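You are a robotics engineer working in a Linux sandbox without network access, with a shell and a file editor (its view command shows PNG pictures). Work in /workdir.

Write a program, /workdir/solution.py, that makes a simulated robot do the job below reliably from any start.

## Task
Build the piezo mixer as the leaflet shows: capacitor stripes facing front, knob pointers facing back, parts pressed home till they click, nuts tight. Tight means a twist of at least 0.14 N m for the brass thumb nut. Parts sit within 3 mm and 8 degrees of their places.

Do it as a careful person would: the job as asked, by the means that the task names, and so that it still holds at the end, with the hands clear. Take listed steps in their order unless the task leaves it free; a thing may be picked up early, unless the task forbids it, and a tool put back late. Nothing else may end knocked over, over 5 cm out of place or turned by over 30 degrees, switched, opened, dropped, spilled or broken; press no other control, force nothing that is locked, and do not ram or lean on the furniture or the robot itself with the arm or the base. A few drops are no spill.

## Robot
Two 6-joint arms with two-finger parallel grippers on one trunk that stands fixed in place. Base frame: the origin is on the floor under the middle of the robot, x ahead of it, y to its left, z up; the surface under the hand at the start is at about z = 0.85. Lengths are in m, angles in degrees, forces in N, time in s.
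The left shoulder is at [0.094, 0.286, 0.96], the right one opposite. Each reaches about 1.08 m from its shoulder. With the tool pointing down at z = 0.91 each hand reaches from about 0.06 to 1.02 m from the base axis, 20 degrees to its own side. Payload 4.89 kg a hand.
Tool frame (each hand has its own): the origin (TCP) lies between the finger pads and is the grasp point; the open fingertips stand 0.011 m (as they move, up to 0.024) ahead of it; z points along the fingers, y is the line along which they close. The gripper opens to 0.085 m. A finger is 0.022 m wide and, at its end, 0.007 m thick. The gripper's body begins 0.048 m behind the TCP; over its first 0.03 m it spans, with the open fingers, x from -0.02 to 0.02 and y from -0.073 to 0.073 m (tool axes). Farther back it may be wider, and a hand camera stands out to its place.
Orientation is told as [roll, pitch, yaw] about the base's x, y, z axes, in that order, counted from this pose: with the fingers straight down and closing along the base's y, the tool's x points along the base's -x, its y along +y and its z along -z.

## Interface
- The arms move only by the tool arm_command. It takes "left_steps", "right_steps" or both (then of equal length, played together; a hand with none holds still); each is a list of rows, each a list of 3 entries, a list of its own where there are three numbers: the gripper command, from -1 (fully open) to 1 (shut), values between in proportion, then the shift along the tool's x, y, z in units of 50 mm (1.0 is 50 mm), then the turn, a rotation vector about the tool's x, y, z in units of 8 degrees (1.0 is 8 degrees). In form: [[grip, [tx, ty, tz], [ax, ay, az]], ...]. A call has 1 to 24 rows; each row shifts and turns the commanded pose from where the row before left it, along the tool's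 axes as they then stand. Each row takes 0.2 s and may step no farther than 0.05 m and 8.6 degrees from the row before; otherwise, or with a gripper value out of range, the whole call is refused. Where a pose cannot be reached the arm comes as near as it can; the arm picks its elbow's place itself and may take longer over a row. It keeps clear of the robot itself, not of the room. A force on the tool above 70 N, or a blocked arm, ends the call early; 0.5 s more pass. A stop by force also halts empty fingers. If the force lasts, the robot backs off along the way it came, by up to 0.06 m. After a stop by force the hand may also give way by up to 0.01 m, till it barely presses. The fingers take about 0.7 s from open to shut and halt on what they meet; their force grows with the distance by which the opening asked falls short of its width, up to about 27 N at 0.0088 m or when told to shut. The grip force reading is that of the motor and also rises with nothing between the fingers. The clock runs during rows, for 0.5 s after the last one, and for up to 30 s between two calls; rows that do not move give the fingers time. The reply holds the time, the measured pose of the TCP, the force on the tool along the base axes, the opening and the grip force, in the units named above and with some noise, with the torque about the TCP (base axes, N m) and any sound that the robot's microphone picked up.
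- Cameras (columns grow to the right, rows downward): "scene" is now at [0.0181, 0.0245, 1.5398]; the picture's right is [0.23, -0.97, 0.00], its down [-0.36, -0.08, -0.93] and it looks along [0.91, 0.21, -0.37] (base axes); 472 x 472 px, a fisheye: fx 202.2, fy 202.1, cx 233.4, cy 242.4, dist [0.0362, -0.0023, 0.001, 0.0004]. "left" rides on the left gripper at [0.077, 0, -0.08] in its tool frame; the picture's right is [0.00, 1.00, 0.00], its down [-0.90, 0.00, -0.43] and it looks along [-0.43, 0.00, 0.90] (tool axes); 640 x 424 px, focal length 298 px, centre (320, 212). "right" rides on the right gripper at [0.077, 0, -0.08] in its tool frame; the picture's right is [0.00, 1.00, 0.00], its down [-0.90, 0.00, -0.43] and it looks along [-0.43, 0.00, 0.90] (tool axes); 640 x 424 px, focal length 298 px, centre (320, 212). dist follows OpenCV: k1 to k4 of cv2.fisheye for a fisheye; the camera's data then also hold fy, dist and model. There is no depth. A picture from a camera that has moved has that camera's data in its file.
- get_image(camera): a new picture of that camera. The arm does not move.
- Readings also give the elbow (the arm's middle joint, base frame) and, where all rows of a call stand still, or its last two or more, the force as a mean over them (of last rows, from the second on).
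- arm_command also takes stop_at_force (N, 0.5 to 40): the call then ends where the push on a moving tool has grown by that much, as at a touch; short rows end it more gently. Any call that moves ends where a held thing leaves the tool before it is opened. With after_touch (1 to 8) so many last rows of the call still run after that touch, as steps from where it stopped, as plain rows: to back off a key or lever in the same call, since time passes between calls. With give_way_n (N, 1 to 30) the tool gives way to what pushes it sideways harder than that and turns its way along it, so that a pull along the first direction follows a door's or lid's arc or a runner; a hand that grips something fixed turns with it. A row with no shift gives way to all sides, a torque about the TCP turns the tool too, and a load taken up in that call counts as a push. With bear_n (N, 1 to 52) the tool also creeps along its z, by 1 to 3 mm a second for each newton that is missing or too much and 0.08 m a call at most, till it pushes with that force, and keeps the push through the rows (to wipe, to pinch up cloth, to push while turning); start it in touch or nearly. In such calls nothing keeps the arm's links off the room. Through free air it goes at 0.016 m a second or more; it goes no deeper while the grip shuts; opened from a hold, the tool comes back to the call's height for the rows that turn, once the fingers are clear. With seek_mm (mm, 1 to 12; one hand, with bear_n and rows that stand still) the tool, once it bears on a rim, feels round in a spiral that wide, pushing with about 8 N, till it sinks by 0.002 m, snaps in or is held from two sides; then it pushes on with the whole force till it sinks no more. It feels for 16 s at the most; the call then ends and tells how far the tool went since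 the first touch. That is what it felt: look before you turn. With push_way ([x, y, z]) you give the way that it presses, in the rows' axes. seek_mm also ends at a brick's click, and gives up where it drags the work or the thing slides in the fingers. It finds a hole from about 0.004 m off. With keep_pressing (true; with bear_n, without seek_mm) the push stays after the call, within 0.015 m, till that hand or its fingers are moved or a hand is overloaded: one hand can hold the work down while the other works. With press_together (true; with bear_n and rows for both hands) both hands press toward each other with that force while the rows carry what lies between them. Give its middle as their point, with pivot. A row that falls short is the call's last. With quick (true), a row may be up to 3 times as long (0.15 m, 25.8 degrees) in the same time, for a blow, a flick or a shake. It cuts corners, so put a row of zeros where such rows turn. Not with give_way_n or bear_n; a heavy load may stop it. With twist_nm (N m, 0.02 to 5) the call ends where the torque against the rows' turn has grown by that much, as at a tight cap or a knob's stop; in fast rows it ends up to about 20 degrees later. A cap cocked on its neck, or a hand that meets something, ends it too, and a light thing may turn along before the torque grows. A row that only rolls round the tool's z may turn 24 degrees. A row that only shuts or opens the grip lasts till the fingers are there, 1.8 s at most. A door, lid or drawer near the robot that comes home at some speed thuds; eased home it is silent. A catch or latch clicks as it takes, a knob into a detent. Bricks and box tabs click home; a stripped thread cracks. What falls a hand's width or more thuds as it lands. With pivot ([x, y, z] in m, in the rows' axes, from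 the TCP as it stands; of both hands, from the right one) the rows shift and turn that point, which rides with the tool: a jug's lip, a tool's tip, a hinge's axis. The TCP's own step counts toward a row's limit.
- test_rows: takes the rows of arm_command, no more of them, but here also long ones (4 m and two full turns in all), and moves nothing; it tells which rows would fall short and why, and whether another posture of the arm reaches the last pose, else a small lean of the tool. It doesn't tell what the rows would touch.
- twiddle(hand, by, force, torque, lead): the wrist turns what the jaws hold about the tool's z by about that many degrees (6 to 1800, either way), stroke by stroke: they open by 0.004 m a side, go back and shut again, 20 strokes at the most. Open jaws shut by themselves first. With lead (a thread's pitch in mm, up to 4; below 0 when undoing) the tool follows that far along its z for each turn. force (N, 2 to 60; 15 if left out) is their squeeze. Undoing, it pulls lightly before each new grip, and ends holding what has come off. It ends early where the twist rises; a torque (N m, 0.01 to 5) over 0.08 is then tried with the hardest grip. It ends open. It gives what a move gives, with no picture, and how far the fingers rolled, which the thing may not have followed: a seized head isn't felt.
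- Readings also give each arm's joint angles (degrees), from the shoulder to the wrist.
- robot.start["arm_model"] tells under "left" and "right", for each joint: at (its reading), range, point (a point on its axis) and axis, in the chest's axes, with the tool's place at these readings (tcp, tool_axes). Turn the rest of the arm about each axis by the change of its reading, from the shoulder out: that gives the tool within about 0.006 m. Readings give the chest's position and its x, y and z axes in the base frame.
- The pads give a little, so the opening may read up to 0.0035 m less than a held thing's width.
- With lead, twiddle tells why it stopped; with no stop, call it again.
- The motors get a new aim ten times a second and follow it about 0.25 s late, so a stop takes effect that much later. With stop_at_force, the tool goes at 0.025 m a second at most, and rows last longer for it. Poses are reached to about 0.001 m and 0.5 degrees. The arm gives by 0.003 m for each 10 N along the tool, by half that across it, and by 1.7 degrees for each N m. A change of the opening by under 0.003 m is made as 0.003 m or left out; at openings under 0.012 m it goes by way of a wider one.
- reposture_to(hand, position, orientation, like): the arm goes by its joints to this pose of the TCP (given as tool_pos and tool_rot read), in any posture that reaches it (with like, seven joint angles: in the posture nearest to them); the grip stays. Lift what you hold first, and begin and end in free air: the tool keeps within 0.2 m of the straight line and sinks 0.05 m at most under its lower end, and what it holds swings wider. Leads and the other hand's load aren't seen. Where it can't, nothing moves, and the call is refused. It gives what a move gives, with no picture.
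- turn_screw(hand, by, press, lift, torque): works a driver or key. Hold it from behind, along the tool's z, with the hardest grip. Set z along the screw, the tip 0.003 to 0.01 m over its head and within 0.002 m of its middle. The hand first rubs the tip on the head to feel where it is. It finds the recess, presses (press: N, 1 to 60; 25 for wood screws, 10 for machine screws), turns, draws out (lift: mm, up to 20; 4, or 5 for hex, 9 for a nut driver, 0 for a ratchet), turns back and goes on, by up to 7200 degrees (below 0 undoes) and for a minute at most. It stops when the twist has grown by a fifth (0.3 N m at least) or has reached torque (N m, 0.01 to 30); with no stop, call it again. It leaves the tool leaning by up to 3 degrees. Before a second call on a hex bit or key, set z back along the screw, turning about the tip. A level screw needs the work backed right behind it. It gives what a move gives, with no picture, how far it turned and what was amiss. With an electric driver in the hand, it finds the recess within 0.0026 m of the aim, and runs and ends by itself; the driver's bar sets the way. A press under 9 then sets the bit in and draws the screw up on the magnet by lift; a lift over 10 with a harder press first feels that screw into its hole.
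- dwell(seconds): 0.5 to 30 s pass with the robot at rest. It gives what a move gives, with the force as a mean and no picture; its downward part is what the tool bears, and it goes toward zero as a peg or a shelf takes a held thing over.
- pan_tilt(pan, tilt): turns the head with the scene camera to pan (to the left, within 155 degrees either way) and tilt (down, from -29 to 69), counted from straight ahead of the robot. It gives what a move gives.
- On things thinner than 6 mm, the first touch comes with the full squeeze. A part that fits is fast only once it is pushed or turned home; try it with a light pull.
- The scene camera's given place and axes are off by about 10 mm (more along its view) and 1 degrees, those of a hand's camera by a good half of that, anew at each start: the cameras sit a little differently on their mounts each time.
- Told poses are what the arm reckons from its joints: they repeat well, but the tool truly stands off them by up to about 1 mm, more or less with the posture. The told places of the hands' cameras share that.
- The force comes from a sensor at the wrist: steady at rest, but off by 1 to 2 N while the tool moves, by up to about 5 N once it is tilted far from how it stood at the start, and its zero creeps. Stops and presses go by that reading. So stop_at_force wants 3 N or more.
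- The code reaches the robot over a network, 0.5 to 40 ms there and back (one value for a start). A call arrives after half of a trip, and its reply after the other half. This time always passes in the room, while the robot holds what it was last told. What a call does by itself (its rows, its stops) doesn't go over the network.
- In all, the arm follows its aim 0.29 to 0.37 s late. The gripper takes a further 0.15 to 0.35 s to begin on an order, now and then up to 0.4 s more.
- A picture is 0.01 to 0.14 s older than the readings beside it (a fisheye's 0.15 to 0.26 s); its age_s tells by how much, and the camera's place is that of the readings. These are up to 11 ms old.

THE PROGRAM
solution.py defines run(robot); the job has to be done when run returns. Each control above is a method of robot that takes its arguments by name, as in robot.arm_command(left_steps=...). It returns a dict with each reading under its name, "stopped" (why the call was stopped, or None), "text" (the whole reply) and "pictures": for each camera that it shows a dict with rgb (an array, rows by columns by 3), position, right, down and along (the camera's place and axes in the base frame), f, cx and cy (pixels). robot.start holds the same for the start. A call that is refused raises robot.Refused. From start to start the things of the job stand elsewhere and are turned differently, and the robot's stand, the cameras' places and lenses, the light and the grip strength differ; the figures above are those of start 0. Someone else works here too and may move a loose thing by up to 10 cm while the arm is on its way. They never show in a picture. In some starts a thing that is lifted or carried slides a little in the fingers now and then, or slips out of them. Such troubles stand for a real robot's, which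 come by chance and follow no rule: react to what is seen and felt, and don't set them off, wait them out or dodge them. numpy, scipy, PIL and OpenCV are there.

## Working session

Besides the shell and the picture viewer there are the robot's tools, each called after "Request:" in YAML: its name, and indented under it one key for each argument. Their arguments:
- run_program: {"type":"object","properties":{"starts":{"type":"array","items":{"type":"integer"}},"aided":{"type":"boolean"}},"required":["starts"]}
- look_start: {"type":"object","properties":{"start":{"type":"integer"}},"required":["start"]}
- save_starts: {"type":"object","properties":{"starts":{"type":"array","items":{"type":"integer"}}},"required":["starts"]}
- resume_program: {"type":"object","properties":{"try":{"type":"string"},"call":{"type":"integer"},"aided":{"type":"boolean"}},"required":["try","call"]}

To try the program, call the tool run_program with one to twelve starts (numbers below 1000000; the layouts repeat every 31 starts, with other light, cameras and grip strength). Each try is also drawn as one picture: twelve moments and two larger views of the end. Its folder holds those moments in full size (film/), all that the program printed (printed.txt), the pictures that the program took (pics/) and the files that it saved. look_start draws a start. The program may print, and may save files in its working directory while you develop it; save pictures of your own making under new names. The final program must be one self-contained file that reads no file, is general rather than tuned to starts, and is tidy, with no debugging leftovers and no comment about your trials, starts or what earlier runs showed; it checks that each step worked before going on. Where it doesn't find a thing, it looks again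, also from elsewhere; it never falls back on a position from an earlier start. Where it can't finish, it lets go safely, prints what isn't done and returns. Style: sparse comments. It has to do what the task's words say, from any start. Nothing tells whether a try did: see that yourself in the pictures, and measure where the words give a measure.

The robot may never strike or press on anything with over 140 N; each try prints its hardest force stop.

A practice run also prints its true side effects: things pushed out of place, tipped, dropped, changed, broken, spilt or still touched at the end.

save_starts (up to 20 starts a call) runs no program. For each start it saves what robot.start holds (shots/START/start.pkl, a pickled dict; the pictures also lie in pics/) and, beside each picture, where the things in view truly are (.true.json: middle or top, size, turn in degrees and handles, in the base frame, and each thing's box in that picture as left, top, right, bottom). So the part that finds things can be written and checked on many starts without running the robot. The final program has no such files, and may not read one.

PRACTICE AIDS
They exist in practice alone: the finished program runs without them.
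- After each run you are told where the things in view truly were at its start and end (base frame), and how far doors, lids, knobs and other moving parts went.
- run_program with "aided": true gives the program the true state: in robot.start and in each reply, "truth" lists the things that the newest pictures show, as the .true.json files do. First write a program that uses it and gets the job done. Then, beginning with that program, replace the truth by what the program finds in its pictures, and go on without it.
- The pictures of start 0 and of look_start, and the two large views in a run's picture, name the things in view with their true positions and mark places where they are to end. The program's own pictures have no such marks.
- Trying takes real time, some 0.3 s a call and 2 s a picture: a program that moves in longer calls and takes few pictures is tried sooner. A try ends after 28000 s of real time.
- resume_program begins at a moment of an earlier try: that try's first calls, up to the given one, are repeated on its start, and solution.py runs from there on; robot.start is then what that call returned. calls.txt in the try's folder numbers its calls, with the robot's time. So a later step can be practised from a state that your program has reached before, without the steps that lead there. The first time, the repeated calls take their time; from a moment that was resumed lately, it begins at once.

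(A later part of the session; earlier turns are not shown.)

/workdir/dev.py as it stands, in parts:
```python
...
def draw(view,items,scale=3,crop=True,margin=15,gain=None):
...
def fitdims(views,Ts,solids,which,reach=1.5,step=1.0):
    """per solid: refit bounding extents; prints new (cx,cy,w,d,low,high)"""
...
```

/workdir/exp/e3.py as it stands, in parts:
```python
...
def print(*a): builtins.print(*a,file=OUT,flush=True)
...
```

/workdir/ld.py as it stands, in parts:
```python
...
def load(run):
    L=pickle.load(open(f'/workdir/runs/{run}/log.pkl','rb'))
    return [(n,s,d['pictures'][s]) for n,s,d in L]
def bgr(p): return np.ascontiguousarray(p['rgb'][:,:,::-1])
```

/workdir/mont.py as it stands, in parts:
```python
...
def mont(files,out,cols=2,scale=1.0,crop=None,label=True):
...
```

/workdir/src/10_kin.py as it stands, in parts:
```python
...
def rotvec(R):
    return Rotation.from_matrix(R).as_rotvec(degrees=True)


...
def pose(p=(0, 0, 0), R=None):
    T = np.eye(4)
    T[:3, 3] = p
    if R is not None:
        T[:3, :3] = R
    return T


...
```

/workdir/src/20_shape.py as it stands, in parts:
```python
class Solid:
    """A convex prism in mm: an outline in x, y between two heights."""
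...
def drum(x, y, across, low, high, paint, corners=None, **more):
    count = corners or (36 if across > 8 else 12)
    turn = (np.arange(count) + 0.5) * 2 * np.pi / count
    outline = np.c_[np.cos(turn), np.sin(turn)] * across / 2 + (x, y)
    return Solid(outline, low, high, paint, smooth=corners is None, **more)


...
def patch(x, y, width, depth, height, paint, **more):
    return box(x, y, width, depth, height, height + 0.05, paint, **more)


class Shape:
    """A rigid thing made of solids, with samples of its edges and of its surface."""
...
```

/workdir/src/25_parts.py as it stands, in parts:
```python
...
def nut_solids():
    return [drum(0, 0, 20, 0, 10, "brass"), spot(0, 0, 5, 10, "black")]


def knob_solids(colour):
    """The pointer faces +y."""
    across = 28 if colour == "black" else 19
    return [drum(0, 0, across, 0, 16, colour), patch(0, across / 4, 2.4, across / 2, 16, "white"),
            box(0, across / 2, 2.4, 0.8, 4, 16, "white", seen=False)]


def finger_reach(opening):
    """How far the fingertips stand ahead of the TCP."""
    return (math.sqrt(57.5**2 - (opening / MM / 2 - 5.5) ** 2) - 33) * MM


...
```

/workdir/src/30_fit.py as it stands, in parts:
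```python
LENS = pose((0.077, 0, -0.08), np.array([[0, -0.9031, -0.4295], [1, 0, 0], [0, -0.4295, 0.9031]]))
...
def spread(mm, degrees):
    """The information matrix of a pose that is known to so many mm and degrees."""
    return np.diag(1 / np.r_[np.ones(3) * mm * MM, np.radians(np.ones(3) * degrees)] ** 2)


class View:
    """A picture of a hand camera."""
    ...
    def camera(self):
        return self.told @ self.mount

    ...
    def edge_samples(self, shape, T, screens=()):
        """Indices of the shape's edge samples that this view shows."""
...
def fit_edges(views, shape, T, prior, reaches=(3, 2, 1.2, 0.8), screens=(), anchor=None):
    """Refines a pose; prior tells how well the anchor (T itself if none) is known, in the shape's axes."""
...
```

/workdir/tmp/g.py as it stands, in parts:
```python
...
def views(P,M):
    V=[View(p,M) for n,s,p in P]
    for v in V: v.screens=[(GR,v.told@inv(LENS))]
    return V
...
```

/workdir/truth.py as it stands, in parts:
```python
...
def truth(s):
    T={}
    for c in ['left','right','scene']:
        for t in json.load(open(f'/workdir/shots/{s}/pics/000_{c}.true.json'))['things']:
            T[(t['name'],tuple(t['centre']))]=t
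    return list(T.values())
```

```bash
cd /workdir; cat src/25_parts.py src/30_fit.py; cat dev.py ld.py truth.py mont.py
```

```text
# Shapes in mm. The chassis' x runs to the mixer's right, its y to the back; z starts at the table.
COLOURS = ("red", "yellow", "green", "blue")
CHANNEL_X = dict(zip(COLOURS, (-80, -44, -8, 28)))
BOARD, SOCKET_TOP, SLOT_TOP, POST_TOP, STUD_TOP, SHAFT_TOP = 16, 23.6, 25, 58.5, 69.5, 71.5
CAP_SOCKETS = ((8, 52), (50, 52))
MODULE_SOCKET = (82, 12)
BATTERY_BAY = (-62, 52)
POSTS = ((-117, -62), (117, -62), (117, 62), (-117, 62))
SHAFTS = {**{c: (x, -46) for c, x in CHANNEL_X.items()}, "black": (74, -36)}
ON_SIDE = pose(R=rot(EY, 90))


def chassis_solids():
    solids = [box(0, 0, 260, 150, 0, 14, "black"), box(0, 0, 252, 142, 14, BOARD, "board"),
              box(0, -73.5, 260, 3, 14, 34.5, "black")]
    for colour, x in CHANNEL_X.items():
        solids += [box(x, 0, 10, 40, BOARD, SLOT_TOP, "black"), patch(x, -27.5, 14, 7, BOARD + 0.3, colour),
                   patch(x, 0, 1.8, 30, SLOT_TOP, "black")]
    for x, y in CAP_SOCKETS:
        solids += [box(x, y, 24, 24, BOARD, SOCKET_TOP, "white")]
        solids += [spot(x, y + dy, 2.3, SOCKET_TOP, "black") for dy in (-5, 5)]
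    x, y = MODULE_SOCKET
    solids += [box(x, y, 30, 30, BOARD, SOCKET_TOP, "white")]
    solids += [spot(x + dx, y + dy, 2.3, SOCKET_TOP, "black") for dx in (-9, 9) for dy in (-9, 9)]
    x, y = BATTERY_BAY
    for end in (-1, 1):
        solids += [box(x + 25.8 * end, y, 2, 31, BOARD, 22.7, "black")]
        solids += [box(x + 20 * end, y + dy, 12, 2, BOARD, 22.7, "black") for dy in (-14.6, 14.6)]
    solids += [box(x + 27.6, y, 1.4, 22, BOARD, 32, "steel")]
    for x, y in POSTS:
        solids += [drum(x, y, 11, BOARD, POST_TOP, "brass", 6), drum(x, y, 4.5, POST_TOP, STUD_TOP, "steel")]
    for x, y in SHAFTS.values():
        solids += [box(x, y, 13, 13, BOARD, 48, "teal"), drum(x, y, 8, 48, 60.5, "steel"),
                   drum(x, y, 5.8, 60.5, SHAFT_TOP, "steel"), box(x, -64, 16, 16, BOARD, 32, "black")]
    return solids


def panel_solids():
    solids = [box(0, 0, 260.5, 150.3, 0.4, 2, "grey"), box(0, 6.5, 52, 29.4, 2, 21.7, "black"),
              patch(0, 6.5, 47, 25, 21.7, "cream")]
    solids += [spot(x, y, 6, 2, "black") for x, y in POSTS]
    solids += [spot(x, y, 10.6, 2, "black") for x, y in SHAFTS.values()]
    return solids + [patch(x, -66, 20, 6, 2.4, colour) for colour, x in CHANNEL_X.items()]


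def battery_solids():
    return [box(-7, 0, 32, 26, 0, 17, "teal"), box(16, 0, 14, 26, 0, 17, "white"),
            box(24.5, 0, 3, 18, 5.5, 11.5, "steel", seen=False)]


def capacitor_solids():
    """The stripe faces -y; z starts at the can's foot."""
    return [drum(0, 0, 21.3, 0, 24.6, "purple"), box(0, -9.8, 9.3, 2.2, 0.3, 25.3, "white"), spot(0, 0, 17, 25, "steel"),
            drum(0, -5, 1.8, -7, 0, "steel", seen=False), drum(0, 5, 1.8, -7, 0, "steel", seen=False)]


def module_solids():
    pins = [drum(x, y, 1.8, -7, 0, "brass", seen=False) for x in (-9, 9) for y in (-9, 9)]
    return [box(0, 0, 27.8, 27.8, 0, 16.3, "orange"), *pins]


def card_solids(colour):
    """The faces lie along x; z starts at the collar's foot."""
    return [box(0, 0, 11.6, 34, 5.9, 27.2, colour), box(0, 0, 10, 40, 0, 3, "black"),
            box(0, 0, 1.6, 38.3, 3, 27.5, "board"), box(0, 0, 1.4, 29.3, -7.8, 0, "contacts")]


def nut_solids():
    return [drum(0, 0, 20, 0, 10, "brass"), spot(0, 0, 5, 10, "black")]


def knob_solids(colour):
    """The pointer faces +y."""
    across = 28 if colour == "black" else 19
    return [drum(0, 0, across, 0, 16, colour), patch(0, across / 4, 2.4, across / 2, 16, "white"),
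            box(0, across / 2, 2.4, 0.8, 4, 16, "white", seen=False)]


def finger_reach(opening):
    """How far the fingertips stand ahead of the TCP."""
    return (math.sqrt(57.5**2 - (opening / MM / 2 - 5.5) ** 2) - 33) * MM


def fingertip_solids(opening):
    half, tip = opening / MM / 2, finger_reach(opening) / MM
    corner = [(6 + 5 * math.cos(a), tip - 5 + 5 * math.sin(a)) for a in np.radians((0, 30, 60, 90))]
    outline = [(-11, tip - 37.5), (11, tip - 37.5), *corner, *[(-x, z) for x, z in corner[::-1]]]
    upright = pose(R=rot(EX, 90))
    layers = ((half, half + 1.4), (half + 1.4, half + 6.6))
    return [Solid(outline, *sorted((s * a, s * b)), "pad", smooth=True, at=upright) for s in (-1, 1) for a, b in layers]


LENS = pose((0.077, 0, -0.08), np.array([[0, -0.9031, -0.4295], [1, 0, 0], [0, -0.4295, 0.9031]]))


def twist_pose(twist):
    return pose(twist[:3], cv2.Rodrigues(np.array(twist[3:], float))[0])


def pose_twist(T):
    return np.r_[T[:3, 3], np.radians(rotvec(T[:3, :3]))]


def adjoint(T):
    R = T[:3, :3]
    return np.block([[R, np.cross(T[:3, 3], R.T).T], [np.zeros((3, 3)), R]])


def spread(mm, degrees):
    """The information matrix of a pose that is known to so many mm and degrees."""
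    return np.diag(1 / np.r_[np.ones(3) * mm * MM, np.radians(np.ones(3) * degrees)] ** 2)


class View:
    """A picture of a hand camera."""

    def __init__(self, picture, mount):
        axes = np.stack([picture["right"], picture["down"], picture["along"]], 1)
        self.told = pose(picture["position"], Rotation.from_matrix(axes).as_matrix())
        self.mount = mount
        self.f, self.centre = picture["f"], np.array([picture["cx"], picture["cy"]]) - 0.5
        self.rgb = np.asarray(picture["rgb"], np.float32)
        self.size = np.array(self.rgb.shape[1::-1])
        self.screens = []

    @property
    def camera(self):
        return self.told @ self.mount

    def pixels(self, local):
        return local[..., :2] / np.maximum(local[..., 2:], 0.01) * self.f + self.centre

    def project(self, points):
        return self.pixels(apply(inv(self.camera), points))

    def inside(self, px, margin=2):
        return ((px > margin) & (px < self.size - 1 - margin)).all(-1)

    def edge_samples(self, shape, T, screens=()):
        """Indices of the shape's edge samples that this view shows."""
        to_camera = inv(self.camera) @ T
        eye = inv(to_camera)[:3, 3]
        rows = shape.edges
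        ray = unit(eye - rows[:, :3])
        first, second = dot(ray, rows[:, 6:9]), dot(ray, rows[:, 9:12])
        shown = np.where(rows[:, 12] > 0, first * second < 0, np.maximum(first, second) > 0.12)
        local = apply(to_camera, rows[:, :3])
        index = np.flatnonzero(shown & self.inside(self.pixels(local), 4) & (local[:, 2] > 0.03))
        for other, at in [(shape, T), *self.screens, *screens]:
            into = inv(at) @ T
            index = index[~other.hides(apply(into, rows[index, :3]), apply(into, eye))]
        return index

    def match(self, shape, T, index, reach):
        """For edge samples: the offset to the picture's edge, its weight, and its change with a camera-frame twist."""
        to_camera = inv(self.camera) @ T
        rows = shape.edges[index]
        local = apply(to_camera, rows[:, :3])
        px = self.pixels(local)
        along = unit(self.pixels(local + 1e-4 * rows[:, 3:6] @ to_camera[:3, :3].T) - px)
        normal = along[:, ::-1] * (1, -1)
        steps = np.arange(-2 * math.ceil(2 * reach + 1.5), 2 * math.ceil(2 * reach + 1.5) + 1) / 2
        line = px[:, None] + steps[:, None] * normal[:, None]
        profile = sum(cv2.remap(self.rgb, (line + s * along[:, None]).astype(np.float32), None, cv2.INTER_LINEAR)
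                      for s in (-1, 0, 1)) / 3
        change = profile[:, 4:] + profile[:, 3:-1] - profile[:, 1:-3] - profile[:, :-4]
        strength, steps = np.linalg.norm(change, axis=2) / 2, steps[3:-3]
        before, peak, after = strength[:, :-2], strength[:, 1:-1], strength[:, 2:]
        merit = ((peak >= before) & (peak > after)) * peak / (peak + 25) * np.exp(-0.5 * (steps / reach) ** 2)
        best = merit.argmax(1)
        before, peak, after = (v[np.arange(len(best)), best] for v in (before, peak, after))
        offset = steps[best] + 0.25 * np.clip((before - after) / (before - 2 * peak + after - 1e-6), -1, 1)
        weight = (merit.max(1) > 0) * peak**2 / (peak**2 + 14**2)
        slope = np.c_[normal, -dot(normal, local[:, :2]) / local[:, 2]] * self.f / local[:, 2:]
        return offset, weight, np.c_[slope, np.cross(local, slope)]

    def equations(self, shape, T, index, reach):
        """Normal equations for a camera-frame twist of the shape, and the share of its edges that are found."""
        if len(index) < 8:
            return np.zeros((6, 6)), np.zeros(6), 0.0
        offset, weight, jacobian = self.match(shape, T, index, reach)
        found = float(np.mean(weight * np.exp(-0.5 * (offset / 0.8) ** 2)))
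        weight = weight / (1 + (offset / (0.6 * reach)) ** 2) ** 2
        return jacobian.T * weight @ jacobian, jacobian.T @ (weight * offset), found


def fit_edges(views, shape, T, prior, reaches=(3, 2, 1.2, 0.8), screens=(), anchor=None):
    """Refines a pose; prior tells how well the anchor (T itself if none) is known, in the shape's axes."""
    anchor = T if anchor is None else anchor
    for reach in reaches:
        samples = [view.edge_samples(shape, T, screens) for view in views]
        for _ in range(3):
            H, g, found = prior.copy(), -prior @ pose_twist(inv(anchor) @ T), 0.0
            for view, index in zip(views, samples):
                h, b, share = view.equations(shape, T, index, reach)
                A = adjoint(inv(view.camera) @ T)
                H, g, found = H + A.T @ h @ A, g + A.T @ b, found + share * len(index)
            T = T @ twist_pose(np.linalg.solve(H, g))
    return T, found / max(1, sum(map(len, samples)))


def loosened(H, g, play):
    """Normal equations once a pose error with the information play is allowed for."""
    keep = np.eye(6) - H @ np.linalg.inv(H + play)
    return keep @ H, keep @ g


def rough_mount(view, tips):
    """The shift of a camera on its mount that lays the fingertips' edges on those in its picture."""
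    tool = view.told @ inv(LENS)
    index = view.edge_samples(tips, tool)[::2]
    local = apply(inv(LENS), tips.edges[index, :3])
    along = unit(view.pixels(local + 1e-4 * tips.edges[index, 3:6] @ LENS[:3, :3]) - view.pixels(local))
    grey = cv2.GaussianBlur(np.log(view.rgb.mean(2) + 20), (0, 0), 1.0)
    gradient = np.dstack([cv2.Sobel(grey, -1, 1, 0), cv2.Sobel(grey, -1, 0, 1)]) / 8
    gradient /= np.linalg.norm(gradient, axis=2, keepdims=True) + 0.03
    best = np.zeros(3)
    for reach, step in ((15, 1.0), (1, 0.25)):
        axis = np.arange(-reach, reach + step, step) * MM
        shifts = best + np.stack(np.meshgrid(axis, axis, axis), -1).reshape(-1, 3)
        px = view.pixels(local - shifts[:, None]).astype(np.float32)
        found = cv2.remap(gradient, px, None, cv2.INTER_LINEAR)
        best = shifts[np.abs(dot(found, along[:, ::-1] * (1, -1))).mean(1).argmax()]
    return pose(best)
import glob,sys,pickle,time
for _f in sorted(glob.glob('/workdir/src/*.py')): exec(compile(open(_f).read(),_f,'exec'))
from ld import load,bgr
from mont import mont
np.set_printoptions(precision=2,suppress=True,linewidth=160)
def draw(view,items,scale=3,crop=True,margin=15,gain=None):
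    im=view.rgb[:,:,::-1]
    im=np.clip(im*(gain or 1),0,255).astype('u1')
    im=cv2.resize(im,None,fx=scale,fy=scale,interpolation=cv2.INTER_CUBIC);A=[]
    for shape,T in items:
        idx=view.edge_samples(shape,T);px=view.project(apply(T,shape.edges[idx,:3]));A.append(px)
        for u,v in (px+.5)*scale-.5: cv2.circle(im,(int(round(u)),int(round(v))),0 if scale<3 else 1,(255,0,255),-1)
    A=np.concatenate(A)
    if crop and len(A):
        a=np.maximum((A.min(0)-margin)*scale,0).astype(int);b=((A.max(0)+margin)*scale).astype(int);im=im[a[1]:b[1],a[0]:b[0]]
    return im
def fitdims(views,Ts,solids,which,reach=1.5,step=1.0):
    """per solid: refit bounding extents; prints new (cx,cy,w,d,low,high)"""
    for it,r in enumerate((reach*2,reach,reach,reach*.6)):
        sh=Shape(solids,step,20);N={i:[np.eye(6)*1e7,np.zeros(6),0] for i in which}
        for v,T in zip(views,Ts):
            idx=v.edge_samples(sh,T)
            if len(idx)<5: continue
            off,w,J=v.match(sh,T,idx,r);w=w/(1+(off/(.6*r))**2)**2
            for i in which:
                m=sh.edge_of[idx]==i;s=solids[i]
                Jl=J[m,:3]@(inv(v.camera)@T@s.at)[:3,:3];P=apply(inv(s.at),sh.edges[idx[m],:3])
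                lo=np.r_[s.outline.min(0),s.low];hi=np.r_[s.outline.max(0),s.high];t=(P-lo)/(hi-lo)
                if s.flat: t[:,2]=1
                K=np.c_[Jl*(1-t),Jl*t];N[i][0]+=K.T*w[m]@K;N[i][1]+=K.T@(w[m]*off[m]);N[i][2]+=w[m].sum()
        for i in which:
            s=solids[i];d=np.linalg.solve(N[i][0],N[i][1]);lo=np.r_[s.outline.min(0),s.low];hi=np.r_[s.outline.max(0),s.high]
            l2,h2=lo+d[:3],hi+d[3:]
            if s.flat: l2[2]=h2[2]-.05*MM
            s.outline=l2[:2]+(s.outline-lo[:2])/(hi-lo)[:2]*(h2-l2)[:2];s.low,s.high=l2[2],h2[2]
    for i in which:
        s=solids[i];lo,hi=s.outline.min(0)/MM,s.outline.max(0)/MM
        print(i,s.paint,'c',((lo+hi)/2).round(1),'s',(hi-lo).round(1),'z',round(s.low/MM,1),round(s.high/MM,1),'n',int(N[i][2]))
import pickle,numpy as np,cv2
def load(run):
    L=pickle.load(open(f'/workdir/runs/{run}/log.pkl','rb'))
    return [(n,s,d['pictures'][s]) for n,s,d in L]
def bgr(p): return np.ascontiguousarray(p['rgb'][:,:,::-1])
import json,pickle
def truth(s):
    T={}
    for c in ['left','right','scene']:
        for t in json.load(open(f'/workdir/shots/{s}/pics/000_{c}.true.json'))['things']:
            T[(t['name'],tuple(t['centre']))]=t
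    return list(T.values())
import sys,cv2,numpy as np
def mont(files,out,cols=2,scale=1.0,crop=None,label=True):
    ims=[]
    for f in files:
        im=cv2.imread(f) if isinstance(f,str) else f
        if crop: im=im[crop[1]:crop[3],crop[0]:crop[2]]
        im=cv2.resize(im,None,fx=scale,fy=scale,interpolation=cv2.INTER_CUBIC if scale>1 else cv2.INTER_AREA)
        if label and isinstance(f,str): cv2.putText(im,'/'.join(f.split('/')[-3:]),(3,12),0,0.4,(0,255,255),1)
        ims.append(im)
    h=max(i.shape[0] for i in ims);w=max(i.shape[1] for i in ims)
    rows=(len(ims)+cols-1)//cols
    M=np.zeros((rows*h,cols*w,3),np.uint8)
    for k,i in enumerate(ims): M[k//cols*h:k//cols*h+i.shape[0],k%cols*w:k%cols*w+i.shape[1]]=i
    cv2.imwrite(out,M)
if __name__=='__main__':
    out=sys.argv[1];cols=int(sys.argv[2]);sc=float(sys.argv[3])
    a=sys.argv[4:];crop=None
    if a[0].startswith('c='): crop=[int(x) for x in a[0][2:].split(',')];a=a[1:]
    mont(a,out,cols,sc,crop)
```

View /workdir/start0/pics/000_scene.png

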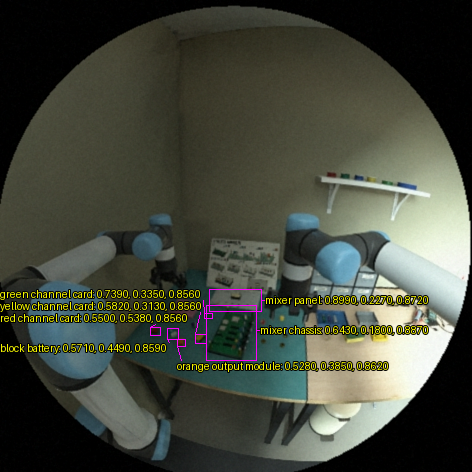

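View /workdir/start0/pics/000_left.png

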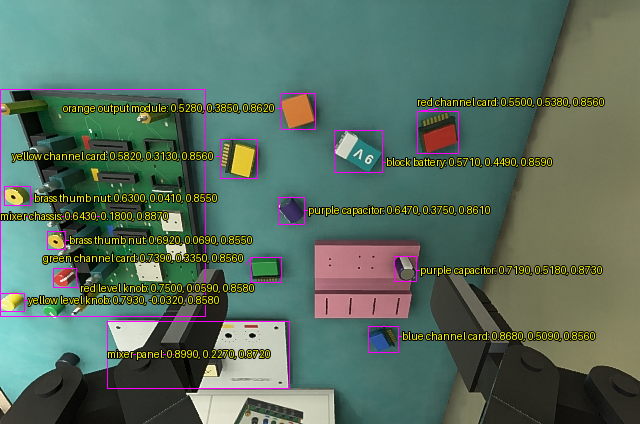

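```bash
cd /workdir; python -c "
from truth import truth
for t in truth(0): print({k:v for k,v in t.items() if k not in ('box',)})
import pickle
s=pickle.load(open('shots/0/start.pkl','rb'))
print(s.keys())
for j in s['arm_model']['left']['joints'] if 'joints' in s['arm_model']['left'] else s['arm_model']['left']: print(j)
"; cat exp/base.py; cat tmp/g.py tmp/g2.py; ls runs runs/005_start0
```

```text
{'name': 'mixer chassis', 'centre': [0.643, 0.18, 0.887], 'size': [0.26, 0.15, 0.074], 'yaw': -3.0, 'tilt': 0, 'foot_top_z': [0.85, 0.924]}
{'name': 'mixer panel', 'centre': [0.899, 0.227, 0.872], 'size': [0.26, 0.15, 0.021], 'yaw': -90.0, 'tilt': 0, 'foot_top_z': [0.862, 0.883]}
{'name': 'block battery', 'centre': [0.571, 0.449, 0.859], 'size': [0.048, 0.026, 0.017], 'yaw': -119.0, 'tilt': 0, 'foot_top_z': [0.85, 0.867]}
{'name': 'purple capacitor', 'centre': [0.719, 0.518, 0.873], 'size': [0.022, 0.022, 0.032], 'yaw': -90.0, 'tilt': 0, 'foot_top_z': [0.857, 0.889]}
{'name': 'purple capacitor', 'centre': [0.647, 0.375, 0.861], 'size': [0.022, 0.022, 0.032], 'yaw': 18.0, 'tilt': 90, 'foot_top_z': [0.85, 0.872]}
{'name': 'orange output module', 'centre': [0.528, 0.385, 0.862], 'size': [0.028, 0.028, 0.024], 'yaw': -73.0, 'tilt': 0, 'foot_top_z': [0.85, 0.873]}
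{'name': 'red channel card', 'centre': [0.55, 0.538, 0.856], 'size': [0.012, 0.04, 0.036], 'yaw': -160.0, 'tilt': 90, 'foot_top_z': [0.85, 0.862]}
{'name': 'yellow channel card', 'centre': [0.582, 0.313, 0.856], 'size': [0.012, 0.04, 0.036], 'yaw': -106.0, 'tilt': 90, 'foot_top_z': [0.85, 0.862]}
{'name': 'green channel card', 'centre': [0.739, 0.335, 0.856], 'size': [0.012, 0.04, 0.036], 'yaw': 3.0, 'tilt': 90, 'foot_top_z': [0.85, 0.862]}
{'name': 'blue channel card', 'centre': [0.868, 0.509, 0.856], 'size': [0.012, 0.04, 0.036], 'yaw': 119.0, 'tilt': 90, 'foot_top_z': [0.85, 0.862]}
{'name': 'brass thumb nut', 'centre': [0.63, 0.041, 0.855], 'size': [0.021, 0.02, 0.01], 'yaw': 75.0, 'tilt': 0, 'foot_top_z': [0.85, 0.86]}
{'name': 'brass thumb nut', 'centre': [0.62, -0.042, 0.855], 'size': [0.021, 0.02, 0.01], 'yaw': -121.0, 'tilt': 0, 'foot_top_z': [0.85, 0.86]}
{'name': 'brass thumb nut', 'centre': [0.692, 0.069, 0.855], 'size': [0.021, 0.02, 0.01], 'yaw': -129.0, 'tilt': 0, 'foot_top_z': [0.85, 0.86]}
{'name': 'brass thumb nut', 'centre': [0.68, -0.054, 0.855], 'size': [0.021, 0.02, 0.01], 'yaw': -77.0, 'tilt': 0, 'foot_top_z': [0.85, 0.86]}
{'name': 'red level knob', 'centre': [0.75, 0.059, 0.858], 'size': [0.02, 0.019, 0.016], 'yaw': 28.0, 'tilt': 0, 'foot_top_z': [0.85, 0.866]}
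{'name': 'yellow level knob', 'centre': [0.793, -0.032, 0.858], 'size': [0.02, 0.019, 0.016], 'yaw': 167.0, 'tilt': 0, 'foot_top_z': [0.85, 0.866]}
dict_keys(['stopped', 'text', 'time', 'left_tool_pos', 'left_tool_rot', 'left_force', 'left_torque', 'left_gripper_width', 'left_gripper_force', 'left_joint angles', 'left_elbow', 'right_tool_pos', 'right_tool_rot', 'right_force', 'right_torque', 'right_gripper_width', 'right_gripper_force', 'right_joint angles', 'right_elbow', 'chest position', 'chest axes', 'head pan, tilt', 'pictures', 'arm_model'])
at
range
point
axis
slides
tcp
tool_axes
import math, pickle, time
import numpy as np, cv2
from scipy.spatial.transform import Rotation as Rot
R0=np.diag([-1.,1,-1])
def rpy(r,p,y): return Rot.from_euler('xyz',[r,p,y],degrees=True).as_matrix()@R0
class H:
    def __init__(s,robot,side):
        s.r=robot;s.side=side;s.g=-1.;s.take(robot.start);s.p,s.R=s.mp.copy(),s.mR.copy()
        s.g=1-2*min(s.w,0.085)/0.085
    def take(s,d):
        s.d=d;s.mp=np.array(d[s.side+'_tool_pos']);s.mR=rpy(*d[s.side+'_tool_rot']);s.w=d[s.side+'_gripper_width'];s.F=np.array(d[s.side+'_force'])
    def rows(s,p,R,g=None,v=0.04,w=8.0):
        g=s.g if g is None else g
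        rv=Rot.from_matrix(s.R.T@R).as_rotvec(degrees=True)
        n=max(1,math.ceil(np.linalg.norm(p-s.p)/v-1e-9),math.ceil(np.linalg.norm(rv)/w-1e-9))
        out=[];Rc=s.R;dR=Rot.from_rotvec(rv/n,degrees=True).as_matrix()
        for i in range(n):
            out.append([float(g),(Rc.T@(p-s.p)/n/0.05).tolist(),(rv/n/8).tolist()]);Rc=Rc@dR
        return out
    def go(s,p=None,R=None,g=None,v=0.04,w=8.0,wait=0,**k):
        p=s.p if p is None else np.array(p,float);R=s.R if R is None else R
        rows=s.rows(p,R,g,v,w);s.g=rows[0][0]
        rows+=[[s.g,[0,0,0],[0,0,0]]]*wait
        for i in range(0,len(rows),24):
            d=s.r.arm_command(**{s.side+'_steps':rows[i:i+24]},**k);s.take(d)
            if d['stopped']: break
        s.p,s.R=p,R
        e=(s.mp-p)*1000;er=Rot.from_matrix(s.mR@R.T).as_rotvec(degrees=True)
        print('go',s.side,p.round(4),'err',e.round(1),er.round(1),'w',s.w,'F',s.F,'t',d['time'],d['stopped'],list(d['pictures']),d[s.side+'_joint angles'])
        if d['stopped'] or k: print(d['text']); s.p,s.R=s.mp.copy(),s.mR.copy()
        return d
    def pic(s,name=None):
        d=s.r.get_image(camera=s.side);s.take(d) if s.side+'_tool_pos' in d else None
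        LOG.append((name,s.side,d));return d
    def camgo(s,c,R,**k):
        return s.go(np.array(c)-R@np.array([.077,0,-.08]),R,**k)
LOG=[]
def save(): pickle.dump(LOG,open('log.pkl','wb'))
exec(open('/workdir/dev.py').read())
L=load('004_start0');L2=load('005_start0');M=twist_pose(np.load('tmp/he0.npy'))
def views(P,M):
    V=[View(p,M) for n,s,p in P]
    for v in V: v.screens=[(GR,v.told@inv(LENS))]
    return V
GR=Shape([box(0,s*62,44,44,-80,13,'black') for s in (-1,1)],50,50)
FLAT=spread([50,50,5],[.01,.01,20])
def calib(V,sh,T,M):
    Ts=[fit_edges([v],sh,T,spread(3,.7),(3,2,1.2,.8))[0] for v in V]
    Z=[]
    for v,t in zip(V,Ts):
        h,_,_=v.equations(sh,t,v.edge_samples(sh,t),.8);Z.append((inv(v.camera)@t,loosened(h,np.zeros(6),spread(.5,.05))[0]))
    for it in range(5):
        H=np.zeros((12,12));g=np.zeros(12);H[9,9]=H[10,10]=1e14;R=[]
        for v,(z,h) in zip(V,Z):
            pr=inv(v.told@M)@T;r=pose_twist(z@inv(pr));J=np.c_[-np.eye(6),adjoint(pr)];H+=J.T@h@J;g+=J.T@h@r
            R.append(pose_twist(inv(T)@v.told@M@z))
        d=np.linalg.solve(H,g);M=M@twist_pose(d[:6]);T=T@twist_pose(d[6:])
    R=np.array(R);print('resid mm',R[:,:3].std(0)/MM,np.degrees(R[:,3:].std(0)),'M',M[:3,3]/MM,rotvec(M[:3,:3]),'T',T[:3,3]/MM,rotvec(T[:3,:3]))
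    return T,M
if __name__=='__main__':
  V=views(L[5:30]+L2[6:12],M)
  S=chassis_solids();sh=Shape(S,1.5,20);T0=pose((0.6445,0.1802,0.85),rot(EZ,-2.8))
  T0,M=calib(V,sh,T0,M);np.save('tmp/M0.npy',M)
  V=views(L[5:30]+L2[6:12],M)
  Ts=[fit_edges([v],sh,T0,spread(.5,.05),(2,1.2))[0] for v in V]
  fitdims(V,Ts,S,[0,1,2,3,15,21,26,29,*range(32,44),59])
  S=panel_solids();sh=Shape(S,1.5,20);V=views(L2[0:6],M);T=pose((0.899,0.227,0.862),rot(EZ,-90))
  T,q=fit_edges(V,sh,T,FLAT,(6,4,2,1));print(T[:3,3]/MM,rotvec(T[:3,:3]),q)
  Ts=[fit_edges([v],sh,T,spread(.5,.05),(2,1.2))[0] for v in V]
  fitdims(V,Ts,S,range(len(S)),3)
  mont([draw(V[i],[(Shape(S,1.5,20),Ts[i])],2,gain=1.2) for i in (0,2)],'tmp/a.png',2)
__name__='x';exec(open('/workdir/tmp/g.py').read())
from truth import truth
M=np.load('tmp/M0.npy');ims=[]
R=pickle.load(open('runs/005_start0/log.pkl','rb'))
def fcal(p,w,M=None):
    sh=Shape(fingertip_solids(w),1,20);v=View(p,np.eye(4));tool=v.told@inv(LENS)
    v.mount=rough_mount(v,sh) if M is None else M
    T,q=fit_edges([v],sh,tool,spread(10,.7),(2,1.2,.8))
    return inv(v.told)@tool@inv(T)@v.camera,q
print(M[:3,3]/MM,rotvec(M[:3,:3]))
for i in (19,20,21,22):
    w=R[i][2]['hands']['left_gripper_width'];m,q=fcal(L2[i][2],w)
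    X=LENS@M@inv(m)@inv(LENS)
    print(w,m[:3,3]/MM,rotvec(m[:3,:3]),q,'tip err',(apply(X,(0,0,.03))-(0,0,.03))/MM)
    S=fingertip_solids(w);v=View(L2[i][2],M)
    if i in(19,22): fitdims([v],[v.told@inv(LENS)],S,range(4))
ch=Shape(chassis_solids(),1.5,20);MS={}
for s in range(31):
    d=pickle.load(open(f'shots/{s}/start.pkl','rb'));t=truth(s)[0];o=''
    for h in SIDE:
        m,q=fcal(d['pictures'][h],d[h+'_gripper_width']);MS[s,h]=m
        v=View(d['pictures'][h],m);v.screens=[(GR,v.told@inv(LENS))];T=pose((*t['centre'][:2],.85),rot(EZ,t['yaw']))
        T2,q2=fit_edges([v],ch,T,spread([9,9,.01],[.01,.01,3]),(4,3,2,1))
        o+=f"{m[:3,3]/MM} {rotvec(m[:3,:3])} {q:.2f} ch {((T2-T)[:2,3]/MM).round(1)} {q2:.2f} | "
    print(s,o)
pickle.dump(MS,open('tmp/ms.pkl','wb'))
runs:
003_start0
004_start0
005_start0

runs/005_start0:
calls.txt
film
film.png
log.pkl
out.txt
pics
printed.txt
solution.py
```

```bash
cd /workdir; python -c "
from dev import *
L=load('004_start0')
mont([bgr(L[i][2]) for i in (50,52,54,56,58,60)],'tmp/a.png',2,1.2)
"
```

```text
(no output)
```

View /workdir/tmp/a.png

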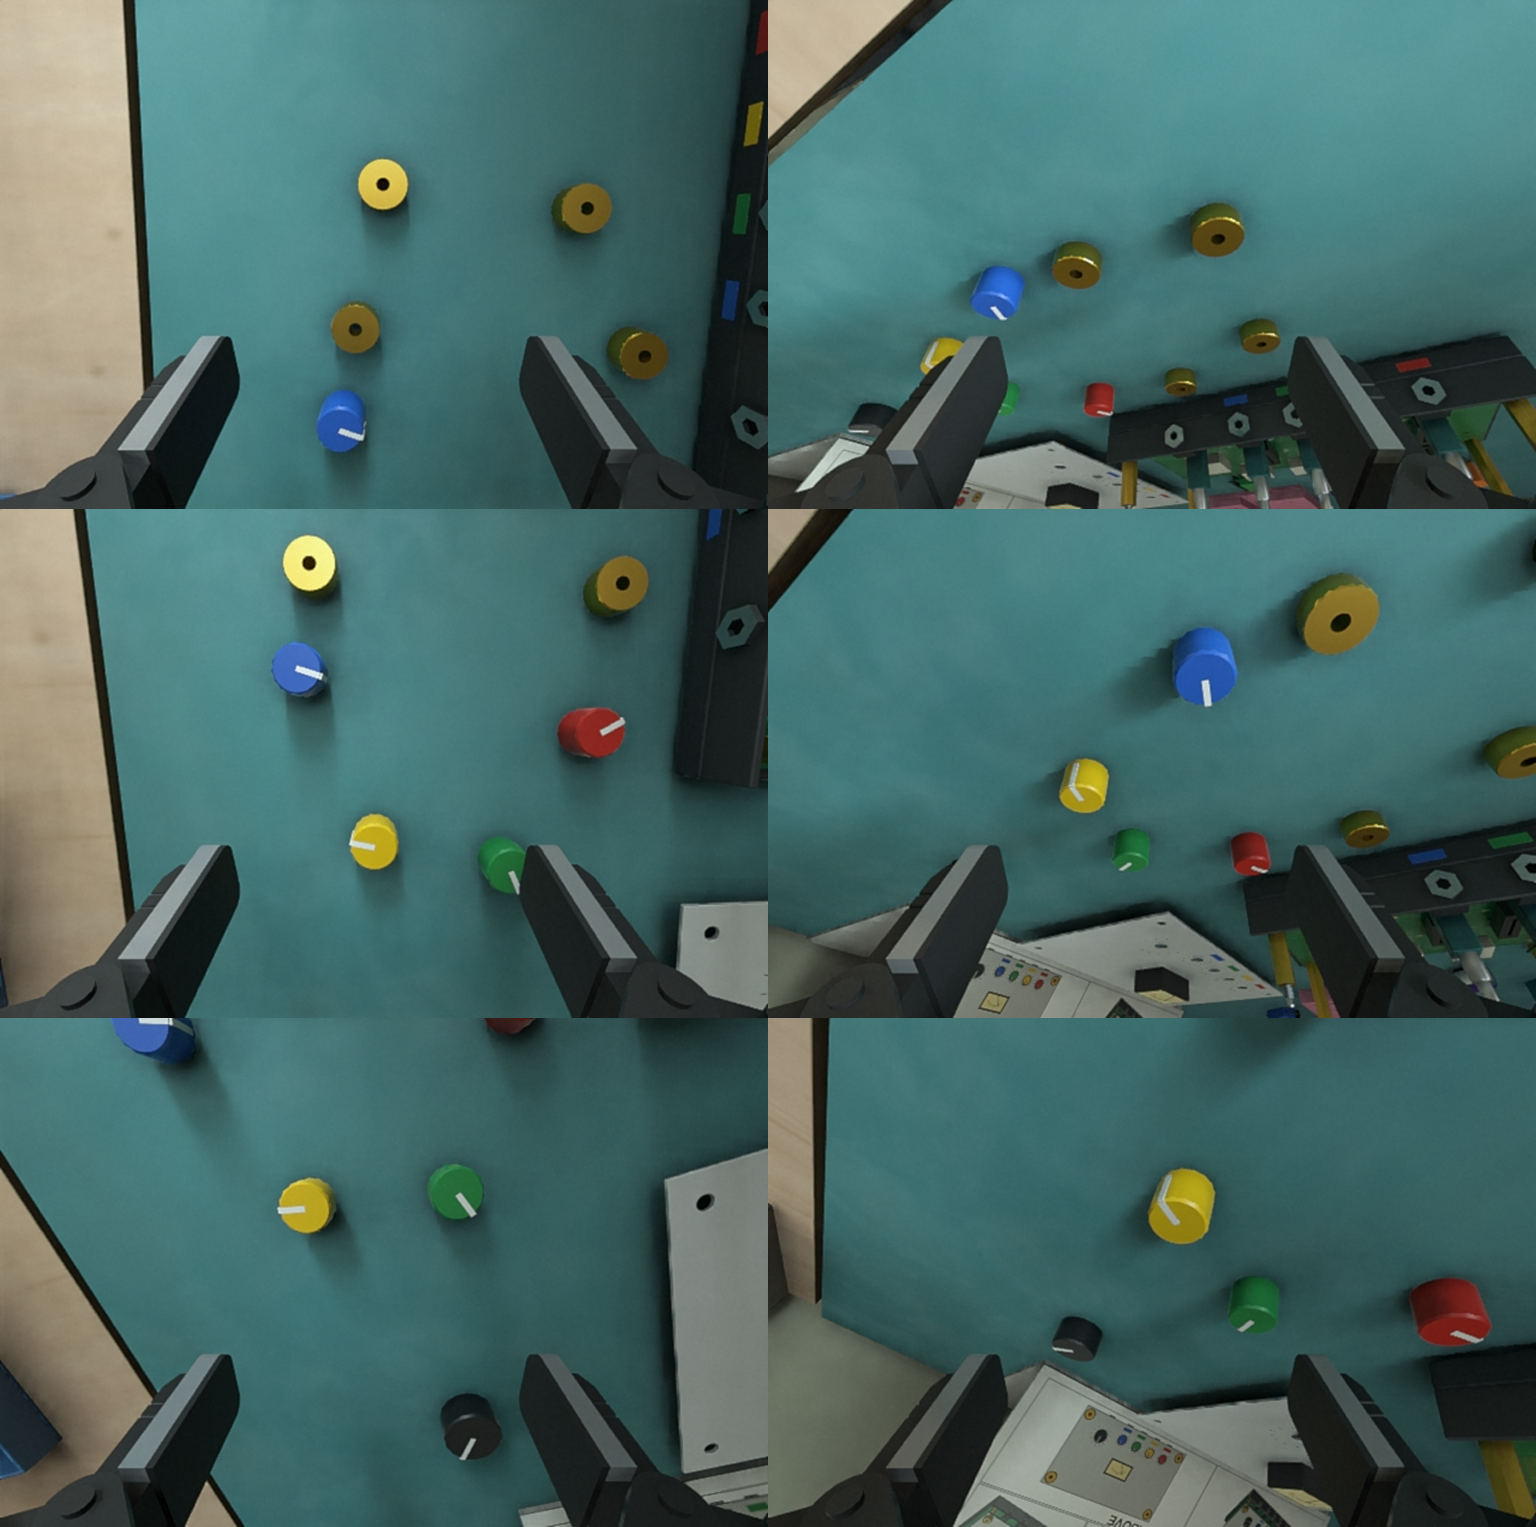

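```bash
cd /workdir; cat > tmp/h.py <<'E'
__name__='x';exec(open('/workdir/tmp/g.py').read())
MS=pickle.load(open('tmp/ms.pkl','rb'));MR=MS[0,'right'];ML=np.load('tmp/M0.npy')
R=[x for x in L[50:62]]+L2[12:14]
print([ (n,s) for n,s,p in R])
V=views(R,MR)
UP=spread([6,6,1],[.01,.01,20])
ims=[]
for name,S,xy,yaw in (('nut',nut_solids(),(0.62,-0.042),0),('nut',nut_solids(),(0.68,-0.054),0),('yellow',knob_solids('yellow'),(0.793,-0.032),167),('red',knob_solids('red'),(0.75,0.059),28)):
    sh=Shape(S,1,20);T=pose((*xy,.85),rot(EZ,yaw))
    VV=[v for v in V if len(v.edge_samples(sh,T))>30 and np.linalg.norm(v.camera[:3,3]-T[:3,3])<.22]
    T,q=fit_edges(VV,sh,T,UP,(6,4,2,1));print(name,len(VV),T[:3,3]/MM,rotvec(T[:3,:3]),q)
    Ts=[fit_edges([v],sh,T,spread(.7,.05),(2,1.2))[0] for v in VV]
    fitdims(VV,Ts,S,[0,1],1.5)
    ims+=[draw(v,[(Shape(S,1,20),t)],5,margin=8) for v,t in list(zip(VV,Ts))[:3]]
# black knob
from truth import truth
for s in range(31):
    for t in truth(s):
        if 'knob' in t['name'] and 'level' not in t['name']: print(s,t['name'],t['centre'],t['size'])
mont(ims,'tmp/a.png',4)
mont([bgr(L2[12][2]),bgr(L2[13][2])],'tmp/b.png',2)
E
python tmp/h.py; python - <<'E'
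import pickle
s=pickle.load(open('/workdir/shots/0/start.pkl','rb'))
print(s['arm_model']['left']['range'],s['arm_model']['right']['range'])
E
```

```text
[('nut', 'right'), ('nut', 'right'), ('nut', 'right'), ('nut', 'right'), ('knob', 'right'), ('knob', 'right'), ('knob', 'right'), ('knob', 'right'), ('blk', 'right'), ('blk', 'right'), ('blk', 'right'), ('blk', 'right'), ('blk', 'right'), ('blk', 'right')]
nut 4 [618.93 -43.8  849.84] [-0.    0.   -0.57] 0.7594904733503345
0 brass c [-0.  0.] s [19.9 19.9] z -0.0 10.0 n 286
1 black c [-0.  -0.1] s [5.2 5.3] z 10.0 10.1 n 40
nut 8 [678.73 -55.39 849.96] [-0.    0.   13.03] 0.7510202602091118
0 brass c [0. 0.] s [19.9 19.8] z 0.0 10.0 n 557
1 black c [0. 0.] s [5.4 5.3] z 10.0 10.0 n 75
yellow 9 [791.57 -34.67 849.73] [  0.    -0.   168.44] 0.6799244505359247
0 yellow c [ 0.1 -0. ] s [19. 19.] z 0.1 15.9 n 553
1 white c [-0.2  4.8] s [ 2.6 10.2] z 15.9 16.0 n 138
red 7 [748.08  56.46 850.13] [-0.    0.   27.09] 0.5745734069186018
0 red c [-0.  0.] s [18.8 19. ] z -0.0 15.7 n 297
1 white c [0.3 4.7] s [2.6 9.5] z 15.8 15.8 n 92
[[-170.0, 170.0], [-95.0, 112.0], [0.0, 0.0], [2.0, 164.0], [-66.0, 273.0], [-170.0, 170.0], [-175.0, 175.0]] [[-170.0, 170.0], [-95.0, 112.0], [0.0, 0.0], [2.0, 164.0], [-66.0, 273.0], [-170.0, 170.0], [-175.0, 175.0]]
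```

View /workdir/tmp/a.png

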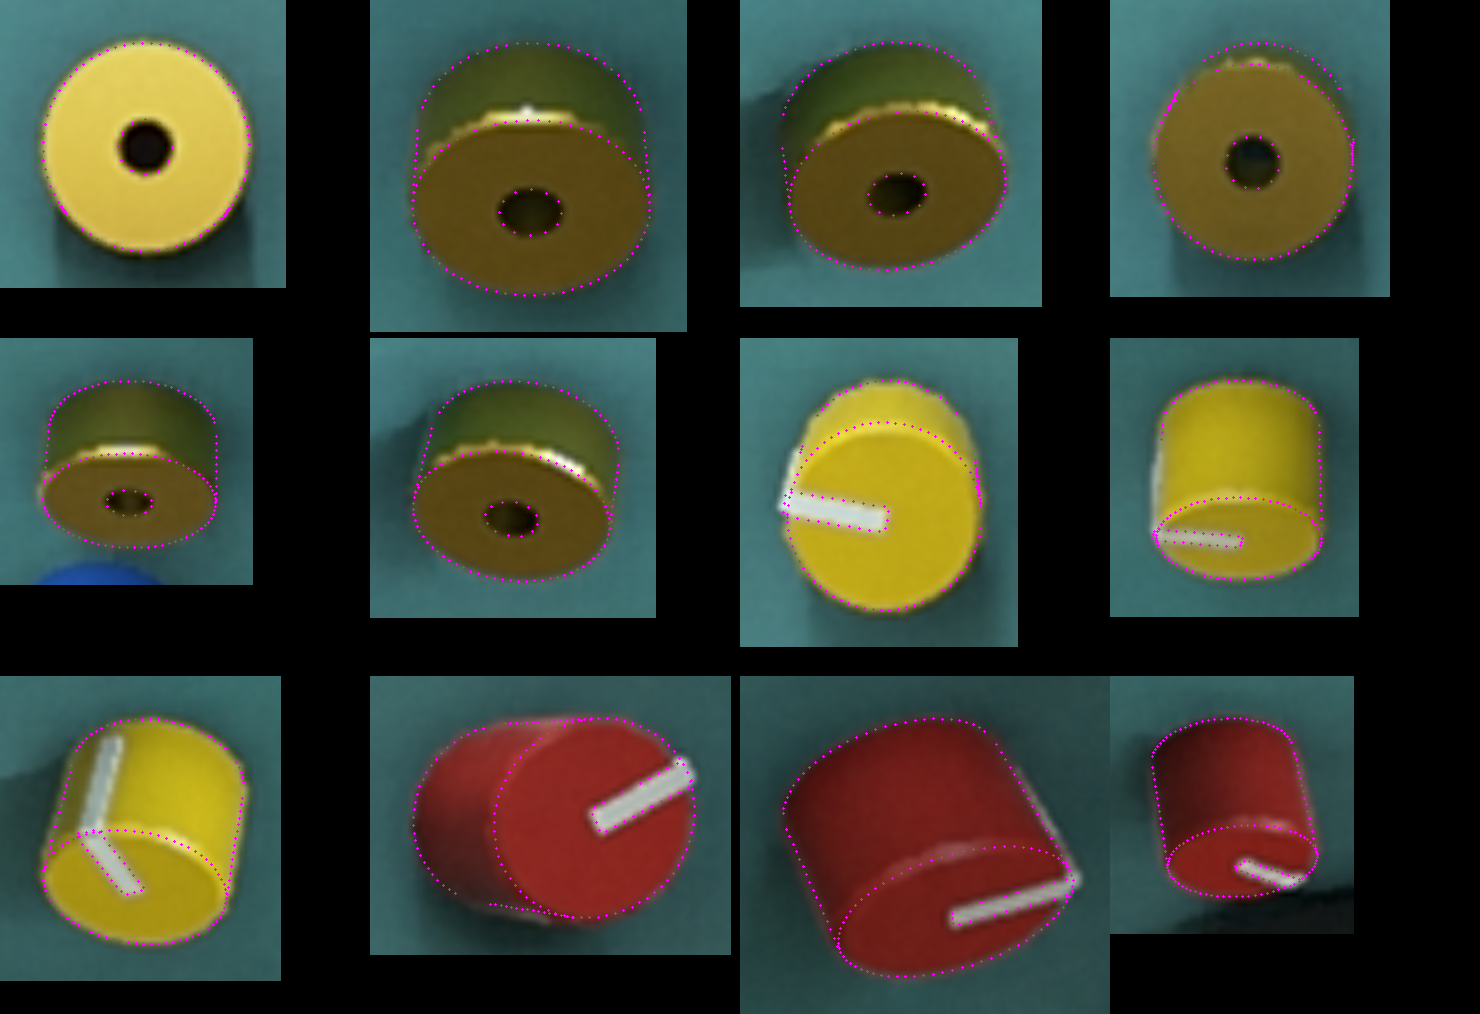

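View /workdir/tmp/b.png

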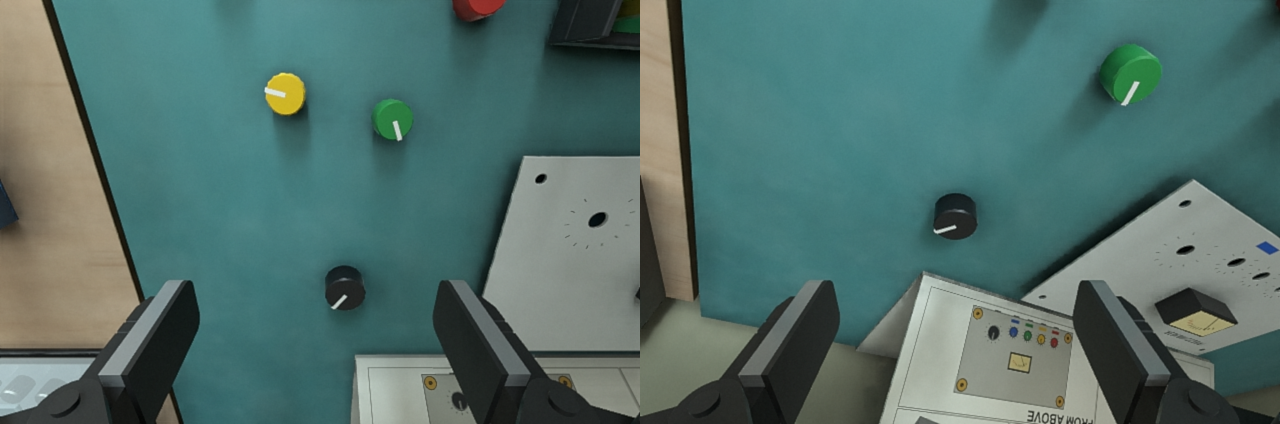

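```bash
cd /workdir; python - <<'E'
import re
s=open('src/25_parts.py').read()
s+='''

def finger_solids(opening, shut=None):
    """Both fingers with their links, as they sweep from opening to shut."""
    shut = opening if shut is None else shut
    inner, half, tip, back = shut / MM / 2, opening / MM / 2, finger_reach(shut) / MM, finger_reach(opening) / MM
    solids = []
    for s in (-1, 1):
        layers = (
            (11, [(inner, back - 38), (half + 8, back - 38), (half + 7, tip - 4), (inner, tip - 4)]),
            (8.5, [(inner, tip - 4), (half + 7, tip - 4), (half + 7, tip), (inner, tip)]),
            (7.5, [(half + 6, back - 38), (half + 14, back - 38), (half + 10, back - 14), (half + 6, back - 10)]),
            (14, [(inner, back - 51), (half + 32, back - 57), (half + 31, back - 47), (half + 13, back - 37),
                  (inner, back - 37)]),
            (20, [(6, -90), (62, -90), (max(62, half + 31), -72), (half + 31, back - 52), (half + 12, back - 44),
                  (inner, back - 48), (6, -75)]))
        for width, outline in layers:
            outline = cv2.convexHull(np.float32(outline) * (s, 1), returnPoints=True)[:, 0] if False else outline
            solids.append(Solid((np.array(outline) * (s, 1))[::s], -width, width, "pad", at=ACROSS))
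    return solids


def body_solids():
    return [box(0, 0, 60, 76, -142, -68, "pad"), drum(0, 0, 78, -150, -90, "pad"), box(-38, 0, 26, 32, -117, -78, "pad"),
            box(0, 0, 30, 30, -28, 2, "pad", at=LENS), box(55, 0, 60, 16, -125, -95, "pad")]
'''
s=s.replace("            outline = cv2.convexHull(np.float32(outline) * (s, 1), returnPoints=True)[:, 0] if False else outline\n","")
s=s.replace("ON_SIDE = pose(R=rot(EY, 90))","ACROSS = pose(R=np.array([EY, EZ, EX]).T)\nLENS = pose((0.077, 0, -0.08), np.array([[0, -0.9031, -0.4295], [1, 0, 0], [0, -0.4295, 0.9031]]))")
open('src/25_parts.py','w').write(s)
s=open('src/30_fit.py').read()
s=s.replace("LENS = pose((0.077, 0, -0.08), np.array([[0, -0.9031, -0.4295], [1, 0, 0], [0, -0.4295, 0.9031]]))\n\n\n","")
open('src/30_fit.py','w').write(s)
E
cat > tmp/h.py <<'E'
__name__='x';exec(open('/workdir/tmp/g.py').read())
MS=pickle.load(open('tmp/ms.pkl','rb'));MR=MS[0,'right'];ML=np.load('tmp/M0.npy')
R=pickle.load(open('runs/005_start0/log.pkl','rb'))
ims=[]
for i in list(range(14,19))+[24,26,20,22]:
    h=R[i][2]['hands'];v=View(L2[i][2],ML)
    s='right' if i not in(20,22) else 'left'
    T=pose(h[s+'_tool_pos'],Rotation.from_euler('xyz',h[s+'_tool_rot'],degrees=True).as_matrix()@DOWN)
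    sh=Shape(finger_solids(h[s+'_gripper_width'])+(body_solids() if s=='right' else []),2,20)
    ims.append(draw(v,[(sh,T)],1,crop=False,gain=1.6))
mont(ims,'tmp/a.png',3)
V=views(L[58:62]+L2[12:14],MR);S=knob_solids('black')
S=[drum(0,0,24,0,16,'black'),patch(0,6,2.6,12,16,'white')];sh=Shape(S,1,20)
v=V[4];px=np.array([345,293.]);r=v.camera[:3,:3]@np.r_[(px-v.centre)/v.f,1];p=v.camera[:3,3]+r*(0.866-v.camera[2,3])/r[2];print(p)
best=max((fit_edges([v],sh,pose((*p[:2],.85),rot(EZ,y)),spread([6,6,.1],[.01,.01,20]),(3,2,1)) for y in range(0,360,15)),key=lambda r:r[1]);T=best[0]
VV=[v for v in V if len(v.edge_samples(sh,T))>30];T,q=fit_edges(VV,sh,T,spread([6,6,.5],[.01,.01,20]),(3,2,1));print(T[:3,3],rotvec(T[:3,:3]),q,len(VV))
Ts=[fit_edges([v],sh,T,spread(.7,.05),(2,1.2))[0] for v in VV];fitdims(VV,Ts,S,[0,1],2)
mont([draw(v,[(Shape(S,1,20),t)],5,margin=8,gain=2) for v,t in zip(VV,Ts)],'tmp/b.png',4)
E
python tmp/h.py
```

```text
Traceback (most recent call last):
  File "/workdir/tmp/h.py", line 6, in <module>
    h=R[i][2]['hands'];v=View(L2[i][2],ML)
      ~~~~~~~^^^^^^^^^
KeyError: 'hands'
```

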